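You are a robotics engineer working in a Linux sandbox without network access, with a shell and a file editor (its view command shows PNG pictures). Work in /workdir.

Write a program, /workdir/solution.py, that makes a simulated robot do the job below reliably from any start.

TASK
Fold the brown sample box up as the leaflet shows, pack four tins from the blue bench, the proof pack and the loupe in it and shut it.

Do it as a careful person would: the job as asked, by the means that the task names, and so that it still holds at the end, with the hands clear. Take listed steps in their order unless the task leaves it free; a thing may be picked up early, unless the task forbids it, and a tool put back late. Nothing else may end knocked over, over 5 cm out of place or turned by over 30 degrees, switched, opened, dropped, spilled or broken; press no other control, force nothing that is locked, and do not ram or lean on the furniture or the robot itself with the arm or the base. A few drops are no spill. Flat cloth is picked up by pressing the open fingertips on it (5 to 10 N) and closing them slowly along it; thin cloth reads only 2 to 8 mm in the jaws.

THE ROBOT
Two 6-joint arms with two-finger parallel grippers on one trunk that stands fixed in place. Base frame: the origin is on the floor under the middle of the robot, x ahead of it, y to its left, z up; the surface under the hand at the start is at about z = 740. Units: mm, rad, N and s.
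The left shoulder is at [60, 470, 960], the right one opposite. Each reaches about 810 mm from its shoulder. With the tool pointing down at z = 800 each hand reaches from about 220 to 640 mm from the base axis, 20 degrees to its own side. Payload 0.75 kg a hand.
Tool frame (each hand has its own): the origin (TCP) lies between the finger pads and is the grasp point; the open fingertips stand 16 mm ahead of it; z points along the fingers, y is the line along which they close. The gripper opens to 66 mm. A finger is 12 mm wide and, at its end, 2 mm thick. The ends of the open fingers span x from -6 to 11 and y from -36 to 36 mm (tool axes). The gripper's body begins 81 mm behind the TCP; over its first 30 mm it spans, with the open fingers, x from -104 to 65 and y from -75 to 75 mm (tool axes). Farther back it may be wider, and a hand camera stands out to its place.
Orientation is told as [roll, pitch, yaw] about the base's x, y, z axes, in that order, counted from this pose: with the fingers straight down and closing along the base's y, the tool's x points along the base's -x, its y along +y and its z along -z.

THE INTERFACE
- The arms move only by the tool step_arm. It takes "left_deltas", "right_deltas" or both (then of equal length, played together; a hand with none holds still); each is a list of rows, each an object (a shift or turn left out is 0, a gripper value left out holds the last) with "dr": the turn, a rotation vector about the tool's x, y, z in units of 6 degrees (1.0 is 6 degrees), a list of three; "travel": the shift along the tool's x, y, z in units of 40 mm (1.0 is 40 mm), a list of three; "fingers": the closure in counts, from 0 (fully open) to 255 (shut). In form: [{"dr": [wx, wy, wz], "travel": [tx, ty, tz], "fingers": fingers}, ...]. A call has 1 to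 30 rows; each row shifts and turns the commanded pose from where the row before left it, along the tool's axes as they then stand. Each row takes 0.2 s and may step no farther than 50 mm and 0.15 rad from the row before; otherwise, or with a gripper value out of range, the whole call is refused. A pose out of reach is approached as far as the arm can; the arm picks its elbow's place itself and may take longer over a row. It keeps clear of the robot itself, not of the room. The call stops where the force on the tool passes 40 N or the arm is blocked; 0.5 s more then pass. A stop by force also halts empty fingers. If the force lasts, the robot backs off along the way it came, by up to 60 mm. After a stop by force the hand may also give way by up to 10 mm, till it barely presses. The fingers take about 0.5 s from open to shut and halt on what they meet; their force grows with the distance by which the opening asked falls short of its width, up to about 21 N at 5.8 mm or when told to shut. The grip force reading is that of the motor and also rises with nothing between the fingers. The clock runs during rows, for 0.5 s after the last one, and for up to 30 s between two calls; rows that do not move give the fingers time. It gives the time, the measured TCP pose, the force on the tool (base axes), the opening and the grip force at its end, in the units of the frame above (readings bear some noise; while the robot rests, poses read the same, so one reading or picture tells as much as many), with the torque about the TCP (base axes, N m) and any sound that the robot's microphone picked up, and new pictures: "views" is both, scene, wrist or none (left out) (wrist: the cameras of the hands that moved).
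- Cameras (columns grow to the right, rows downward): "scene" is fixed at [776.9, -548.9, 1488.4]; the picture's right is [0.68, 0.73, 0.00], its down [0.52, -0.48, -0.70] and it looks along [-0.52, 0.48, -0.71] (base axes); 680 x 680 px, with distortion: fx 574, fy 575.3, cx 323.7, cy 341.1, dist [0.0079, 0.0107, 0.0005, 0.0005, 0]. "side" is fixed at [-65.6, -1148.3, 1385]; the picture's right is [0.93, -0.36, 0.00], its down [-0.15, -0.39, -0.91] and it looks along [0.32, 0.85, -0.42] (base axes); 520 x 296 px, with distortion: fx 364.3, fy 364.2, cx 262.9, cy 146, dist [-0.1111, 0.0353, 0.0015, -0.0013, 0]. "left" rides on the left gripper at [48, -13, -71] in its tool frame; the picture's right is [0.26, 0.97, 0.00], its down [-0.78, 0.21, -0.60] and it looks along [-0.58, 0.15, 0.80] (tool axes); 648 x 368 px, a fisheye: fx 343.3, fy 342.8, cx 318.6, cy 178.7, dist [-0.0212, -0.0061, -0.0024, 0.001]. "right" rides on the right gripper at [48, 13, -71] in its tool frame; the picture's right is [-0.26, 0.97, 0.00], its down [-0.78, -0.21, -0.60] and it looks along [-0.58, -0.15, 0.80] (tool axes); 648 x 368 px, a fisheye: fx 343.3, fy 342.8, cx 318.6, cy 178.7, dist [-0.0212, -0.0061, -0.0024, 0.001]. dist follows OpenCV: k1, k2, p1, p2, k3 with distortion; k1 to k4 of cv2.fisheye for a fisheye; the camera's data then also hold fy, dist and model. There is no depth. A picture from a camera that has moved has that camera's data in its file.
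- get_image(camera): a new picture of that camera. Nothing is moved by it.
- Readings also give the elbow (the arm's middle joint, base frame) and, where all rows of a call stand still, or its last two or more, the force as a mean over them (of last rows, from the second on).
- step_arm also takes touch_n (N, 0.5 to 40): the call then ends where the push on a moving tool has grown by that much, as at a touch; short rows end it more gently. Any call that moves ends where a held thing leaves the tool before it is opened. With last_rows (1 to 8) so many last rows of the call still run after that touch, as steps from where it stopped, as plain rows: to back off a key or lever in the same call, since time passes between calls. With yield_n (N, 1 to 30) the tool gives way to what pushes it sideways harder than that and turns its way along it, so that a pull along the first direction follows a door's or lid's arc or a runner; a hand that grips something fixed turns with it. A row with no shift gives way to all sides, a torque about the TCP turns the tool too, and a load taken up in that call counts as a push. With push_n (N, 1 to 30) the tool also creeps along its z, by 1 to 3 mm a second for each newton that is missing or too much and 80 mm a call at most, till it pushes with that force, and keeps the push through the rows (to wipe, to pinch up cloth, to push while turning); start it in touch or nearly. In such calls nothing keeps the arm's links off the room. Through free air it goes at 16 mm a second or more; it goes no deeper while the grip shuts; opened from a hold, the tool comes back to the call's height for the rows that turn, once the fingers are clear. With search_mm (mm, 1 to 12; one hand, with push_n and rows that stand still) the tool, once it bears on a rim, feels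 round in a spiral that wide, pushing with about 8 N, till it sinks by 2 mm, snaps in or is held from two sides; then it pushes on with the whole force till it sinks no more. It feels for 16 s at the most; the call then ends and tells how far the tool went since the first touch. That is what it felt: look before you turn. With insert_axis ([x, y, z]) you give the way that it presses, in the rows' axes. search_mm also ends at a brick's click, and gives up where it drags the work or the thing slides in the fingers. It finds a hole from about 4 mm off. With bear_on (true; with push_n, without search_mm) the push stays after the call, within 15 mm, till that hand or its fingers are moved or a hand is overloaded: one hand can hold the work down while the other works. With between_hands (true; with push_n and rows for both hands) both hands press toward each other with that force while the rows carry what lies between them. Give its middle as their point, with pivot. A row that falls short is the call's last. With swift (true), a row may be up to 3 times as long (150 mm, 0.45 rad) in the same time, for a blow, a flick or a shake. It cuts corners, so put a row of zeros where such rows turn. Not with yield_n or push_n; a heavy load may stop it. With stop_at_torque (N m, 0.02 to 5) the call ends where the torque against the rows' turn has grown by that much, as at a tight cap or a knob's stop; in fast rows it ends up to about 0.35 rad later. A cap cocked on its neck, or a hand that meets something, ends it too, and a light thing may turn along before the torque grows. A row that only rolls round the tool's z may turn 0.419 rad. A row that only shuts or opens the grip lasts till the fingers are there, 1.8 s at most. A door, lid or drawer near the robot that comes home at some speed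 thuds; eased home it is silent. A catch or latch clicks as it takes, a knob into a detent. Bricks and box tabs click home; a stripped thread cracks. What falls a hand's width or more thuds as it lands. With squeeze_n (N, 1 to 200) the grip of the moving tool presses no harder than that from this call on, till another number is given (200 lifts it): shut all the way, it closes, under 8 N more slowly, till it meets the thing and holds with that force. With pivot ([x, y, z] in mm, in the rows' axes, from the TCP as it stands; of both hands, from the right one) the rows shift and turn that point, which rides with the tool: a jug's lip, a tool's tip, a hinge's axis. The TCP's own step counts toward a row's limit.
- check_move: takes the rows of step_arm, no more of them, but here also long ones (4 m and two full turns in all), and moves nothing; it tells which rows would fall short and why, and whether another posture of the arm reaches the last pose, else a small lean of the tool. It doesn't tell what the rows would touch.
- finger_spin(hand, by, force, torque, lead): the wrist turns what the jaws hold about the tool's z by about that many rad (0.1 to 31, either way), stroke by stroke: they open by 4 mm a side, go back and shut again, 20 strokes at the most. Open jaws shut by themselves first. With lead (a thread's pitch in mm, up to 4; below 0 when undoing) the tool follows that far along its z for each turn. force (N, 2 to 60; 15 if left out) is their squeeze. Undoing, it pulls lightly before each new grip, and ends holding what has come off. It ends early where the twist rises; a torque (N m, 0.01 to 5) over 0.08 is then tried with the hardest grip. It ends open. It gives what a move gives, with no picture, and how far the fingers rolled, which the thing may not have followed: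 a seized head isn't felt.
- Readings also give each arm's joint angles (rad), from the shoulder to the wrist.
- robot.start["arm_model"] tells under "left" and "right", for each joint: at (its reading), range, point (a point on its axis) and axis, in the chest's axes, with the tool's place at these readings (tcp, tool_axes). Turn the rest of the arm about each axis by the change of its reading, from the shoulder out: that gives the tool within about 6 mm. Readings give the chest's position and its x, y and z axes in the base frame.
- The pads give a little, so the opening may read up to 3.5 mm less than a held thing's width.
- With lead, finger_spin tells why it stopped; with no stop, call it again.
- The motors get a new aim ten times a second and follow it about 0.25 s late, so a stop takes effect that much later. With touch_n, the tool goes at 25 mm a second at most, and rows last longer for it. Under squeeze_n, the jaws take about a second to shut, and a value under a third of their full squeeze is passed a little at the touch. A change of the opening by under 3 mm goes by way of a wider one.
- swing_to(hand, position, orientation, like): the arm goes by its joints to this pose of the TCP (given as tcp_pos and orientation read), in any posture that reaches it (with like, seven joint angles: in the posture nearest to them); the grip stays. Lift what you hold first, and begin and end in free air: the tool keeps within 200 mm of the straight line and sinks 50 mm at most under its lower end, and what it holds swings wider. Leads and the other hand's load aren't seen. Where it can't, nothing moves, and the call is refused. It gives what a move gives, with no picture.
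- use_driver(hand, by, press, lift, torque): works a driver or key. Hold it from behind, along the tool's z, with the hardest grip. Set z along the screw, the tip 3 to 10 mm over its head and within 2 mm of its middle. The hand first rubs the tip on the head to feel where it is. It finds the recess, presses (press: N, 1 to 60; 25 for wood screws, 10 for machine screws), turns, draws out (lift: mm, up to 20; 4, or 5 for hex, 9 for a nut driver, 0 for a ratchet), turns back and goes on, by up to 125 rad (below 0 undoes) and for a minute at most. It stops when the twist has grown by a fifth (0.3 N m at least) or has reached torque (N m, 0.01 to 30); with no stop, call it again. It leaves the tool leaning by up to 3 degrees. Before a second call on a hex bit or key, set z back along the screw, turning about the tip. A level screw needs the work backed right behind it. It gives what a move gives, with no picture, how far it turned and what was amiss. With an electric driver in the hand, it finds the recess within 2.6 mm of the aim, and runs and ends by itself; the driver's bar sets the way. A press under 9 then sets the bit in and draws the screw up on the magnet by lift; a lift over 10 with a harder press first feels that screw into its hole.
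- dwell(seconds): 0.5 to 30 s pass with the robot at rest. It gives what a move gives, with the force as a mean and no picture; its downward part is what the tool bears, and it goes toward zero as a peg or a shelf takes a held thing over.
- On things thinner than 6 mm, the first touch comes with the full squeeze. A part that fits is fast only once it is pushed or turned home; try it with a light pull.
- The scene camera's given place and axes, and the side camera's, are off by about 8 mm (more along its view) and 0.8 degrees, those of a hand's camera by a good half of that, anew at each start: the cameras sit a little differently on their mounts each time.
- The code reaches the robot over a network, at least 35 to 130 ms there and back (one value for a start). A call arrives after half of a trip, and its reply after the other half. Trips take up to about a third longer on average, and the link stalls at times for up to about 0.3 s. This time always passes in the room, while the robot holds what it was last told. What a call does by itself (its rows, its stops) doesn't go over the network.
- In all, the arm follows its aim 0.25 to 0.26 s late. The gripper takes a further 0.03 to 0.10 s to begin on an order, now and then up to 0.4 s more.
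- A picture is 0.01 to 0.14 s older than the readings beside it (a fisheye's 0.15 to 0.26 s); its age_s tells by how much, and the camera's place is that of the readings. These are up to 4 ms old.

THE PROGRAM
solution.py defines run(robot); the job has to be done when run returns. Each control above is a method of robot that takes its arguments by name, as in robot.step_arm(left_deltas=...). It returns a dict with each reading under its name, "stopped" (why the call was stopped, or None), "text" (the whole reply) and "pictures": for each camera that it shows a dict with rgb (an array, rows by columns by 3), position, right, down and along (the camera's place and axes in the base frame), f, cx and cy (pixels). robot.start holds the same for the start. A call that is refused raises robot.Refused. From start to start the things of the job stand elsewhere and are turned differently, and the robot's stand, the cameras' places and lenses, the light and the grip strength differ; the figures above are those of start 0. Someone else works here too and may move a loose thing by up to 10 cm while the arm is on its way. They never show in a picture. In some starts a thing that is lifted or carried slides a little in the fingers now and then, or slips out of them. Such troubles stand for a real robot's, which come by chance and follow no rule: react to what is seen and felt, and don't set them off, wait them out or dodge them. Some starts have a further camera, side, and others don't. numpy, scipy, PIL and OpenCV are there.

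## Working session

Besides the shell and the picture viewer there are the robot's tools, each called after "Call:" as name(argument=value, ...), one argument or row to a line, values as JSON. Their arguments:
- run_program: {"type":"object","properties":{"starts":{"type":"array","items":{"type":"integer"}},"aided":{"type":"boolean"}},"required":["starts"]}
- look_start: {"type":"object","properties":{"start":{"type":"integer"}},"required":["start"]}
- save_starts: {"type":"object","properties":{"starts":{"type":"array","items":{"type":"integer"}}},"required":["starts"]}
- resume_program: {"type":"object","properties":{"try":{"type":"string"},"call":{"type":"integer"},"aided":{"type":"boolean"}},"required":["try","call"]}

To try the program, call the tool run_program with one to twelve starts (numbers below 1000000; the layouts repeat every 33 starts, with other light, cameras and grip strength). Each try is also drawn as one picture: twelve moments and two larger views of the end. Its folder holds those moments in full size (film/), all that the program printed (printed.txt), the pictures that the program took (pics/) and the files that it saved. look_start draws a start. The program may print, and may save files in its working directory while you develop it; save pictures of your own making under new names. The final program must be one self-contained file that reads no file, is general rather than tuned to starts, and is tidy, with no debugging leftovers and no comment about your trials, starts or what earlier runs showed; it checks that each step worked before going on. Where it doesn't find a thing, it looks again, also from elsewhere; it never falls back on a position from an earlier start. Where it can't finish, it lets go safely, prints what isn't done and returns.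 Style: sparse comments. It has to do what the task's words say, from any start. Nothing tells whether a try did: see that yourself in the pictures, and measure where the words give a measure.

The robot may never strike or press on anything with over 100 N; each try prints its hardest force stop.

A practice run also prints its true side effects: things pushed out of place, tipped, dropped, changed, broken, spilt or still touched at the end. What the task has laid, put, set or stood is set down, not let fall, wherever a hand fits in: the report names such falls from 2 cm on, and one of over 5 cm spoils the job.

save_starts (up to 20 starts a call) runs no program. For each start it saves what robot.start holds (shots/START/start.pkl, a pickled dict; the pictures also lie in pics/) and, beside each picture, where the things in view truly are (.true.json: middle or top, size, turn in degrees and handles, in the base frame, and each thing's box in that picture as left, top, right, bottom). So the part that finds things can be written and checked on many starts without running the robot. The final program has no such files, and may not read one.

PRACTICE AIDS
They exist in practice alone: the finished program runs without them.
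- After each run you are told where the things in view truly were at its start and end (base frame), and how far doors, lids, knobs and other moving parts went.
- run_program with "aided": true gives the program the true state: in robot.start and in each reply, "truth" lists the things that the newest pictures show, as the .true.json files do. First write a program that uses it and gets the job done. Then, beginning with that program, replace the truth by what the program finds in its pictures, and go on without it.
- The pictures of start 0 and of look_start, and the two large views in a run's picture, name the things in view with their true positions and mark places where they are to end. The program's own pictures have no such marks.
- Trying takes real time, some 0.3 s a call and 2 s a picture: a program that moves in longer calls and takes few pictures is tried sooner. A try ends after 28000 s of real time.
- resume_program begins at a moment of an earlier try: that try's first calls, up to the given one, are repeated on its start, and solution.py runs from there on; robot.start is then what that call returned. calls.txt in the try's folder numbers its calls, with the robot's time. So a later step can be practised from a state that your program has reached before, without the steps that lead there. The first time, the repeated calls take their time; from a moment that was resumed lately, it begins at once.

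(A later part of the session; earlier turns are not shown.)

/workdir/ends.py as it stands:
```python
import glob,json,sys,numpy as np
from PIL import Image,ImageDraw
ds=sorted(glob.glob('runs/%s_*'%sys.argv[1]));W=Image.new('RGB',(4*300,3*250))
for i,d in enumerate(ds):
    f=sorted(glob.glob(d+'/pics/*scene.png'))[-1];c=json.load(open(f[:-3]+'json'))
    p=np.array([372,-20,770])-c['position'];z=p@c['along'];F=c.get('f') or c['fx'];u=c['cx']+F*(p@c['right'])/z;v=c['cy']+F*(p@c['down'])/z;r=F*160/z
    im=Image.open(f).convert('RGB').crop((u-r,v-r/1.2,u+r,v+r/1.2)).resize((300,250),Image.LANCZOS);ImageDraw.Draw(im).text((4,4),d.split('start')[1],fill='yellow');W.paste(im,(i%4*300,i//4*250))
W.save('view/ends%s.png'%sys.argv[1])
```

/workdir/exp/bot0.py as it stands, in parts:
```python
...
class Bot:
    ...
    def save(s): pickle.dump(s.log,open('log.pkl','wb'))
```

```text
truly, at the end (base frame, mm): brown sample box middle [375.0, -5.0, 741.0], turned -1.0 degrees; tin middle [319.0, -26.0, 752.0], turned -92.0 degrees; brown sample box inside top [375.0, -3.0, 743.0], turned -1.0 degrees; tin middle [427.0, -28.0, 752.0], turned 172.0 degrees; tin middle [325.0, 33.0, 752.0], turned 12.0 degrees; tin middle [424.0, 27.0, 752.0], turned -11.0 degrees; proof pack middle [375.0, -36.0, 752.0], turned 90.0 degrees; loupe middle [378.0, 24.0, 752.0], turned -27.0 degrees; brown sample box wall top middle [374.0, -83.0, 787.0], turned to 89.0 degrees (shut 90.0, open 0.0); brown sample box front wall middle [374.0, -87.0, 764.0], turned to 89.3 degrees (shut 90.0, open 0.0); brown sample box inner wall middle [374.0, -80.0, 765.0], turned to 90.0 degrees (shut 90.0, open 0.0); brown sample box left front ear middle [306.0, -83.0, 764.0], turned to 89.6 degrees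 (shut 90.0, open 0.0); brown sample box back wall middle [376.0, 77.0, 764.0], turned to 90.0 degrees (shut 90.0, open 0.0); brown sample box lid flap middle [374.0, -76.0, 762.0], turned to 87.8 degrees (shut 90.0, open 0.0); brown sample box right front ear middle [442.0, -84.0, 764.0], turned to 89.6 degrees (shut 90.0, open 0.0); brown sample box left back ear middle [305.0, 74.0, 764.0], turned to 90.0 degrees (shut 90.0, open 0.0)
truly, parts that move: brown sample box lid turns from 90 (shut) to 0 (open) degrees: 0 at the start, -6.8 to 92.5 on the way, 92.5 at the end; brown sample box back wall turns from 90 (shut) to 0 (open) degrees: -0 at the start, -1.1 to 90.6 on the way, 90 at the end; brown sample box left lid wing turns from 90 (shut) to 0 (open) degrees: 0 at the start, 0 to 134.9 on the way, 87.5 at the end; brown sample box left back ear turns from 90 (shut) to 0 (open) degrees: 0 at the start, -35.3 to 155.2 on the way, 90 at the end; brown sample box left front ear turns from 90 (shut) to 0 (open) degrees: -0 at the start, -35.3 to 108.8 on the way, 89.6 at the end; brown sample box left side turns from 90 (shut) to 0 (open) degrees: 0 at the start, 0 to 148.3 on the way, 89.8 at the end; brown sample box lid flap turns from 90 (shut) to 0 (open) degrees: 0 at the start, -27.5 to 129.7 on the way, 87.8 at the end; brown sample box right lid wing turns from 90 (shut) to 0 (open) degrees: 0 at the start, 0 to 135.5 on the way, 87 at the end
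Attempt 1 to make room round the blank failed: the proof pack is gone from its place
The box is folded, packed and shut.

start 4028: the program ran to its end; ended at 1093 s after 519 calls; force stops 0; side effects: none; picture: runs/103_start4028/film.png
truly, at the start (base frame, mm): brown sample box middle [408.0, -155.0, 741.0], turned 12.0 degrees; tin middle [461.0, -379.0, 749.0], turned 87.0 degrees; brown sample box inside top [407.0, -153.0, 743.0], turned 12.0 degrees; tin middle [566.0, 175.0, 749.0], turned 107.0 degrees; tin middle [488.0, 224.0, 749.0], turned 70.0 degrees; tin middle [540.0, -393.0, 749.0], turned -76.0 degrees; proof pack middle [336.0, -404.0, 749.0], turned 86.0 degrees; loupe middle [338.0, 214.0, 749.0], turned 172.0 degrees; brown sample box inner wall middle [441.0, -307.0, 741.0], turned to 0.0 degrees (shut 90.0, open 0.0); brown sample box wall top middle [436.0, -282.0, 741.0], turned to -0.0 degrees (shut 90.0, open 0.0); brown sample box front wall middle [430.0, -257.0, 741.0], turned to -0.0 degrees (shut 90.0, open 0.0); brown sample box right front ear middle [547.0, -234.0, 741.0], turned to -0.0 degrees (shut 90.0, open 0.0); brown sample box left front ear middle [315.0, -285.0, 741.0], turned to -0.0 degrees (shut 90.0, open 0.0); brown sample box lid middle [364.0, 43.0, 741.0], turned to 0.0 degrees (shut 90.0, open 0.0); brown sample box lid flap middle [344.0, 136.0, 741.0], turned to 0.0 degrees (shut 90.0, open 0.0); brown sample box left lid wing middle [257.0, 23.0, 741.0], turned to 0.0 degrees (shut 90.0, open 0.0)
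truly, at the end (base frame, mm): brown sample box middle [373.0, -25.0, 741.0], turned -2.0 degrees; tin middle [325.0, 4.0, 752.0], turned 123.0 degrees; brown sample box inside top [373.0, -24.0, 743.0], turned -2.0 degrees; tin middle [313.0, -42.0, 752.0], turned 81.0 degrees; tin middle [426.0, -45.0, 752.0], turned -72.0 degrees; tin middle [368.0, 10.0, 752.0], turned 68.0 degrees; proof pack middle [370.0, -54.0, 752.0], turned 87.0 degrees; loupe middle [424.0, 3.0, 752.0], turned -174.0 degrees; brown sample box wall top middle [370.0, -104.0, 787.0], turned to 90.0 degrees (shut 90.0, open 0.0); brown sample box front wall middle [370.0, -107.0, 764.0], turned to 89.3 degrees (shut 90.0, open 0.0); scrap tray middle [460.0, 425.0, 752.0], turned -93.0 degrees; brown sample box inner wall middle [370.0, -100.0, 764.0], turned to 89.1 degrees (shut 90.0, open 0.0); brown sample box lid flap middle [371.0, -97.0, 762.0], turned to 87.8 degrees (shut 90.0, open 0.0); brown sample box left front ear middle [302.0, -102.0, 764.0], turned to 89.6 degrees (shut 90.0, open 0.0); brown sample box right front ear middle [438.0, -106.0, 764.0], turned to 89.6 degrees (shut 90.0, open 0.0); brown sample box back wall middle [375.0, 56.0, 764.0], turned to 90.1 degrees (shut 90.0, open 0.0)
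truly, parts that move: brown sample box inner wall turns from 90 (shut) to 0 (open) degrees: 0 at the start, 0 to 109.9 on the way, 89.1 at the end; brown sample box wall top turns from 90 (shut) to 0 (open) degrees: -0 at the start, -0 to 96.5 on the way, 90 at the end; brown sample box front wall turns from 90 (shut) to 0 (open) degrees: -0 at the start, -0 to 90.5 on the way, 89.3 at the end; brown sample box right front ear turns from 90 (shut) to 0 (open) degrees: -0 at the start, -12.6 to 109.9 on the way, 89.6 at the end; brown sample box left front ear turns from 90 (shut) to 0 (open) degrees: -0 at the start, -18.4 to 109.9 on the way, 89.6 at the end; brown sample box lid turns from 90 (shut) to 0 (open) degrees: 0 at the start, -6.1 to 92.4 on the way, 92.4 at the end; brown sample box lid flap turns from 90 (shut) to 0 (open) degrees: 0 at the start, -25.3 to 128.7 on the way, 87.8 at the end; brown sample box left lid wing turns from 90 (shut) to 0 (open) degrees: 0 at the start, 0 to 134.6 on the way, 87 at the end
The box is folded, packed and shut.

start 4031: the program ran to its end; ended at 1105 s after 495 calls; force stops 0; side effects: none; picture: runs/103_start4031/film.png
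truly, at the start (base frame, mm): brown sample box middle [344.0, 69.0, 741.0], turned -27.0 degrees; tin middle [412.0, -143.0, 749.0], turned 97.0 degrees; brown sample box inside top [344.0, 70.0, 743.0], turned -27.0 degrees; tin middle [535.0, 429.0, 749.0], turned 126.0 degrees; tin middle [482.0, -207.0, 749.0], turned -85.0 degrees; tin middle [289.0, 405.0, 749.0], turned 49.0 degrees; proof pack middle [305.0, -250.0, 749.0], turned -128.0 degrees; loupe middle [433.0, 432.0, 749.0], turned -152.0 degrees; brown sample box lid flap middle [480.0, 334.0, 741.0], turned to 0.0 degrees (shut 90.0, open 0.0); brown sample box left lid wing middle [341.0, 302.0, 741.0], turned to 0.0 degrees (shut 90.0, open 0.0); brown sample box lid middle [437.0, 250.0, 741.0], turned to -0.0 degrees (shut 90.0, open 0.0); brown sample box right front ear middle [401.0, -80.0, 741.0], turned to 0.0 degrees (shut 90.0, open 0.0); brown sample box wall top middle [284.0, -47.0, 741.0], turned to 0.0 degrees (shut 90.0, open 0.0); brown sample box inner wall middle [272.0, -69.0, 741.0], turned to 0.0 degrees (shut 90.0, open 0.0); brown sample box front wall middle [296.0, -24.0, 741.0], turned to 0.0 degrees (shut 90.0, open 0.0); scrap tray middle [410.0, 575.0, 752.0], turned -93.0 degrees
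truly, at the end (base frame, mm): brown sample box middle [371.0, -5.0, 741.0], turned 1.0 degrees; tin middle [317.0, -28.0, 752.0], turned 86.0 degrees; brown sample box inside top [371.0, -4.0, 743.0], turned 1.0 degrees; tin middle [427.0, -25.0, 752.0], turned -82.0 degrees; tin middle [370.0, 28.0, 752.0], turned -20.0 degrees; tin middle [421.0, 35.0, 752.0], turned -4.0 degrees; proof pack middle [373.0, -29.0, 752.0], turned -90.0 degrees; loupe middle [316.0, 27.0, 752.0], turned -177.0 degrees; brown sample box wall top middle [372.0, -84.0, 787.0], turned to 89.8 degrees (shut 90.0, open 0.0); brown sample box front wall middle [372.0, -87.0, 764.0], turned to 89.3 degrees (shut 90.0, open 0.0); brown sample box inner wall middle [372.0, -80.0, 764.0], turned to 89.3 degrees (shut 90.0, open 0.0); brown sample box back wall middle [369.0, 77.0, 764.0], turned to 89.1 degrees (shut 90.0, open 0.0); brown sample box lid flap middle [372.0, -76.0, 762.0], turned to 86.6 degrees (shut 90.0, open 0.0); brown sample box right front ear middle [440.0, -83.0, 764.0], turned to 89.6 degrees (shut 90.0, open 0.0); brown sample box left back ear middle [298.0, 72.0, 764.0], turned to 89.5 degrees (shut 90.0, open 0.0); brown sample box right back ear middle [441.0, 74.0, 764.0], turned to 89.5 degrees (shut 90.0, open 0.0)
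truly, parts that move: brown sample box lid flap turns from 90 (shut) to 0 (open) degrees: 0 at the start, -27.1 to 129.9 on the way, 86.6 at the end; brown sample box left lid wing turns from 90 (shut) to 0 (open) degrees: 0 at the start, -0.2 to 135.6 on the way, 87.6 at the end; brown sample box lid turns from 90 (shut) to 0 (open) degrees: -0 at the start, -6.9 to 93.4 on the way, 93.4 at the end; brown sample box right front ear turns from 90 (shut) to 0 (open) degrees: 0 at the start, -13.8 to 109.4 on the way, 89.6 at the end; brown sample box wall top turns from 90 (shut) to 0 (open) degrees: 0 at the start, 0 to 97.5 on the way, 89.8 at the end; brown sample box inner wall turns from 90 (shut) to 0 (open) degrees: 0 at the start, 0 to 102 on the way, 89.3 at the end; brown sample box front wall turns from 90 (shut) to 0 (open) degrees: 0 at the start, 0 to 91.6 on the way, 89.3 at the end; brown sample box left back ear turns from 90 (shut) to 0 (open) degrees: 0 at the start, -27.9 to 154.1 on the way, 89.5 at the end
Attempt 1 to pack thing 1 of 6 failed: the proof pack is not in the jaws
The box is folded, packed and shut.

start 4033: the program ran to its end; ended at 1172 s after 537 calls; force stops 0; side effects: none; picture: runs/103_start4033/film.png
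truly, at the start (base frame, mm): brown sample box middle [403.0, -23.0, 741.0], turned 16.0 degrees; tin middle [531.0, 291.0, 749.0], turned 142.0 degrees; brown sample box inside top [403.0, -22.0, 743.0], turned 16.0 degrees; tin middle [420.0, 329.0, 749.0], turned -118.0 degrees; tin middle [304.0, -222.0, 749.0], turned 82.0 degrees; tin middle [470.0, -241.0, 749.0], turned -42.0 degrees; proof pack middle [541.0, -270.0, 749.0], turned -94.0 degrees; loupe middle [323.0, 421.0, 749.0], turned -98.0 degrees; brown sample box left front ear middle [318.0, -158.0, 741.0], turned to -0.0 degrees (shut 90.0, open 0.0); brown sample box left side middle [288.0, -56.0, 741.0], turned to 0.0 degrees (shut 90.0, open 0.0); brown sample box front wall middle [431.0, -124.0, 741.0], turned to -0.0 degrees (shut 90.0, open 0.0); brown sample box wall top middle [438.0, -149.0, 741.0], turned to -0.0 degrees (shut 90.0, open 0.0); brown sample box inner wall middle [445.0, -173.0, 741.0], turned to 0.0 degrees (shut 90.0, open 0.0); brown sample box left back ear middle [261.0, 44.0, 741.0], turned to 0.0 degrees (shut 90.0, open 0.0); brown sample box lid middle [348.0, 172.0, 741.0], turned to -0.0 degrees (shut 90.0, open 0.0); brown sample box left lid wing middle [242.0, 145.0, 741.0], turned to 0.0 degrees (shut 90.0, open 0.0)
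truly, at the end (base frame, mm): brown sample box middle [380.0, -36.0, 741.0], turned -2.0 degrees; tin middle [322.0, -55.0, 752.0], turned 70.0 degrees; brown sample box inside top [380.0, -34.0, 743.0], turned -2.0 degrees; tin middle [436.0, -55.0, 752.0], turned -63.0 degrees; tin middle [375.0, 1.0, 752.0], turned 170.0 degrees; tin middle [432.0, -11.0, 752.0], turned 69.0 degrees; proof pack middle [377.0, -64.0, 752.0], turned -91.0 degrees; loupe middle [334.0, 5.0, 752.0], turned -144.0 degrees; brown sample box wall top middle [378.0, -115.0, 786.0], turned to 91.3 degrees (shut 90.0, open 0.0); brown sample box front wall middle [378.0, -118.0, 764.0], turned to 89.4 degrees (shut 90.0, open 0.0); brown sample box inner wall middle [378.0, -111.0, 764.0], turned to 87.8 degrees (shut 90.0, open 0.0); brown sample box left front ear middle [310.0, -113.0, 764.0], turned to 89.6 degrees (shut 90.0, open 0.0); brown sample box lid flap middle [378.0, -107.0, 762.0], turned to 87.2 degrees (shut 90.0, open 0.0); brown sample box right front ear middle [446.0, -116.0, 764.0], turned to 89.6 degrees (shut 90.0, open 0.0); brown sample box back wall middle [382.0, 46.0, 764.0], turned to 89.6 degrees (shut 90.0, open 0.0); brown sample box lid middle [380.0, -31.0, 783.0], turned to 92.9 degrees (shut 90.0, open 0.0)
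truly, parts that move: brown sample box left front ear turns from 90 (shut) to 0 (open) degrees: -0 at the start, -31.1 to 110.2 on the way, 89.6 at the end; brown sample box left side turns from 90 (shut) to 0 (open) degrees: 0 at the start, 0 to 147.3 on the way, 89.6 at the end; brown sample box front wall turns from 90 (shut) to 0 (open) degrees: -0 at the start, -0 to 90.4 on the way, 89.4 at the end; brown sample box wall top turns from 90 (shut) to 0 (open) degrees: -0 at the start, -0.1 to 95.6 on the way, 91.3 at the end; brown sample box inner wall turns from 90 (shut) to 0 (open) degrees: 0 at the start, 0 to 109.4 on the way, 87.8 at the end; brown sample box left back ear turns from 90 (shut) to 0 (open) degrees: 0 at the start, -31.1 to 154.7 on the way, 90 at the end; brown sample box lid turns from 90 (shut) to 0 (open) degrees: -0 at the start, -6.9 to 92.9 on the way, 92.9 at the end; brown sample box left lid wing turns from 90 (shut) to 0 (open) degrees: 0 at the start, 0 to 134.9 on the way, 87.4 at the end
Attempt 1 to pack thing 4 of 6 failed: the tin is gone from its place
The box is folded, packed and shut.
```

```bash
cd /workdir && cmp solution.py final_v5.py && echo same && wc -l solution.py && grep -nE "open\(|pickle|np\.load|imread|imwrite|\.save\(|truth|json" solution.py; python3 ends.py 103; ls -lt view | head -3
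```

```text
same
1941 solution.py
total 5892
-rw-r--r-- 1 agent agent 1143208 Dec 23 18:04 ends103.png
-rw-r--r-- 1 agent agent  676676 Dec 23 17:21 a.png
```

View /workdir/view/ends103.png

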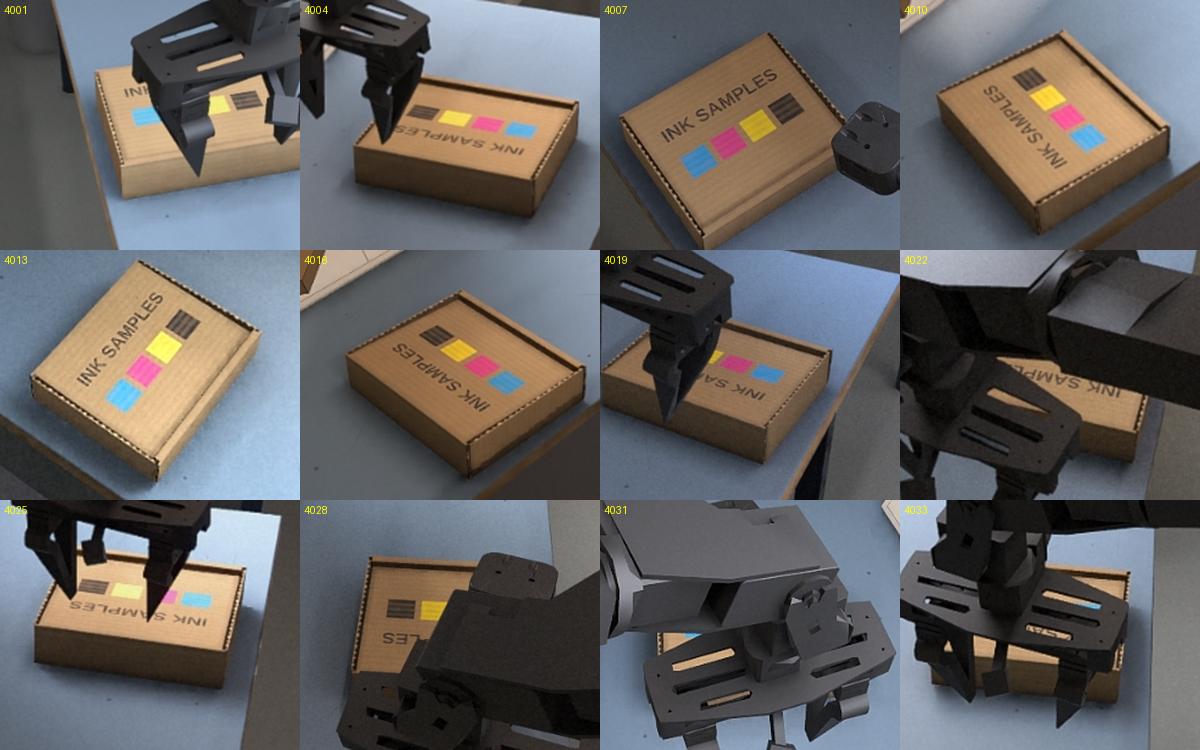

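```bash
cd /workdir && cat ends.py; for s in 4022 4028 4031 4033; do d=$(find . -maxdepth 3 -type d -path "*103*" -name "*$s*" | head -1); echo "== $d"; ls $d; ls $d/film | tail -4; ls $d/pics | grep png | tail -4; tail -3 $d/printed.txt; done
```

```text
import glob,json,sys,numpy as np
from PIL import Image,ImageDraw
ds=sorted(glob.glob('runs/%s_*'%sys.argv[1]));W=Image.new('RGB',(4*300,3*250))
for i,d in enumerate(ds):
    f=sorted(glob.glob(d+'/pics/*scene.png'))[-1];c=json.load(open(f[:-3]+'json'))
    p=np.array([372,-20,770])-c['position'];z=p@c['along'];F=c.get('f') or c['fx'];u=c['cx']+F*(p@c['right'])/z;v=c['cy']+F*(p@c['down'])/z;r=F*160/z
    im=Image.open(f).convert('RGB').crop((u-r,v-r/1.2,u+r,v+r/1.2)).resize((300,250),Image.LANCZOS);ImageDraw.Draw(im).text((4,4),d.split('start')[1],fill='yellow');W.paste(im,(i%4*300,i//4*250))
W.save('view/ends%s.png'%sys.argv[1])
== ./runs/103_start4022
calls.txt
film
film.png
pics
printed.txt
solution.py
08_752s.png
09_863s.png
10_1009s.png
11_1110s.png
539_scene.png
561_left.png
561_right.png
561_scene.png
The box is folded, packed and shut.
== ./runs/103_start4028
calls.txt
film
film.png
pics
printed.txt
solution.py
08_776s.png
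09_878s.png
10_989s.png
11_1093s.png
539_scene.png
559_left.png
559_right.png
559_scene.png
The box is folded, packed and shut.
== ./runs/103_start4031
calls.txt
film
film.png
pics
printed.txt
solution.py
08_776s.png
09_860s.png
10_1006s.png
11_1105s.png
512_scene.png
532_left.png
532_right.png
532_scene.png
Attempt 1 to pack thing 1 of 6 failed: the proof pack is not in the jaws
The box is folded, packed and shut.
== ./runs/103_start4033
calls.txt
film
film.png
pics
printed.txt
solution.py
08_829s.png
09_941s.png
10_1073s.png
11_1172s.png
555_scene.png
575_left.png
575_right.png
575_scene.png
Attempt 1 to pack thing 4 of 6 failed: the tin is gone from its place
The box is folded, packed and shut.
```

```bash
cd /workdir && python3 - <<'E'
import glob
from PIL import Image,ImageDraw
W=Image.new('RGB',(1300,4*290))
for i,s in enumerate([4022,4028,4031,4033]):
    d='runs/103_start%d'%s
    x=0
    for f in [sorted(glob.glob(d+'/pics/*left.png'))[-1],sorted(glob.glob(d+'/pics/*right.png'))[-1],sorted(glob.glob(d+'/film/*.png'))[-1]]:
        im=Image.open(f).convert('RGB');im.thumbnail((480,290));ImageDraw.Draw(im).text((4,4),'%d %s'%(s,f.split('/')[-1]),fill='yellow');W.paste(im,(x,i*290));x+=im.width
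W.save('view/ends103_hidden.png')
E
```

```text
(no output)
```

View /workdir/view/ends103_hidden.png

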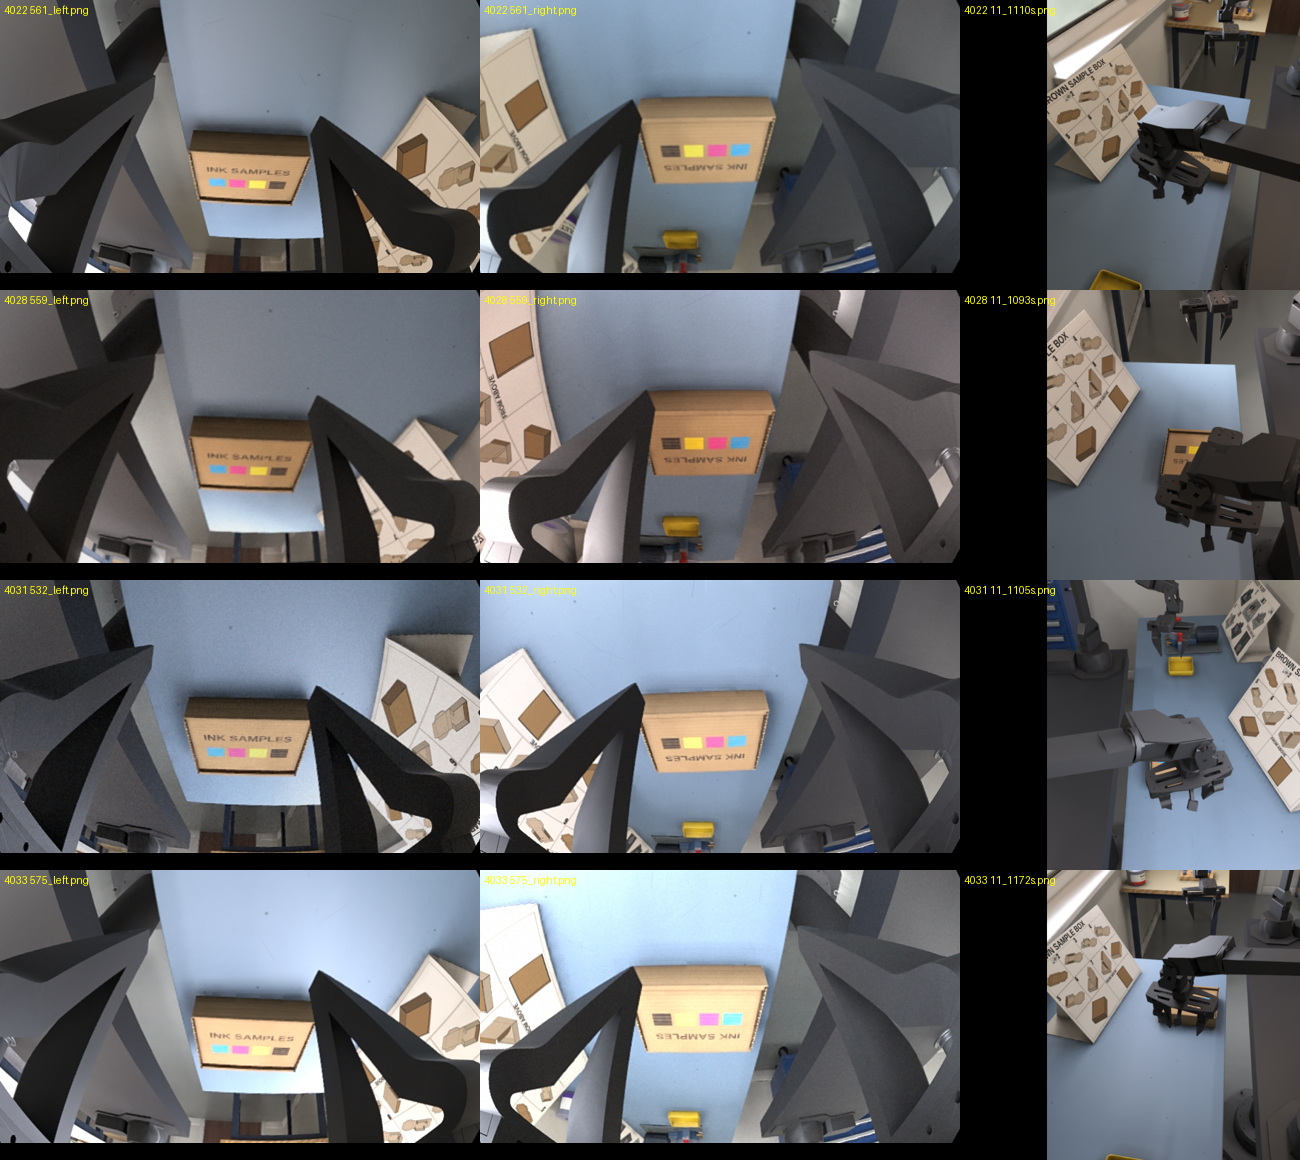

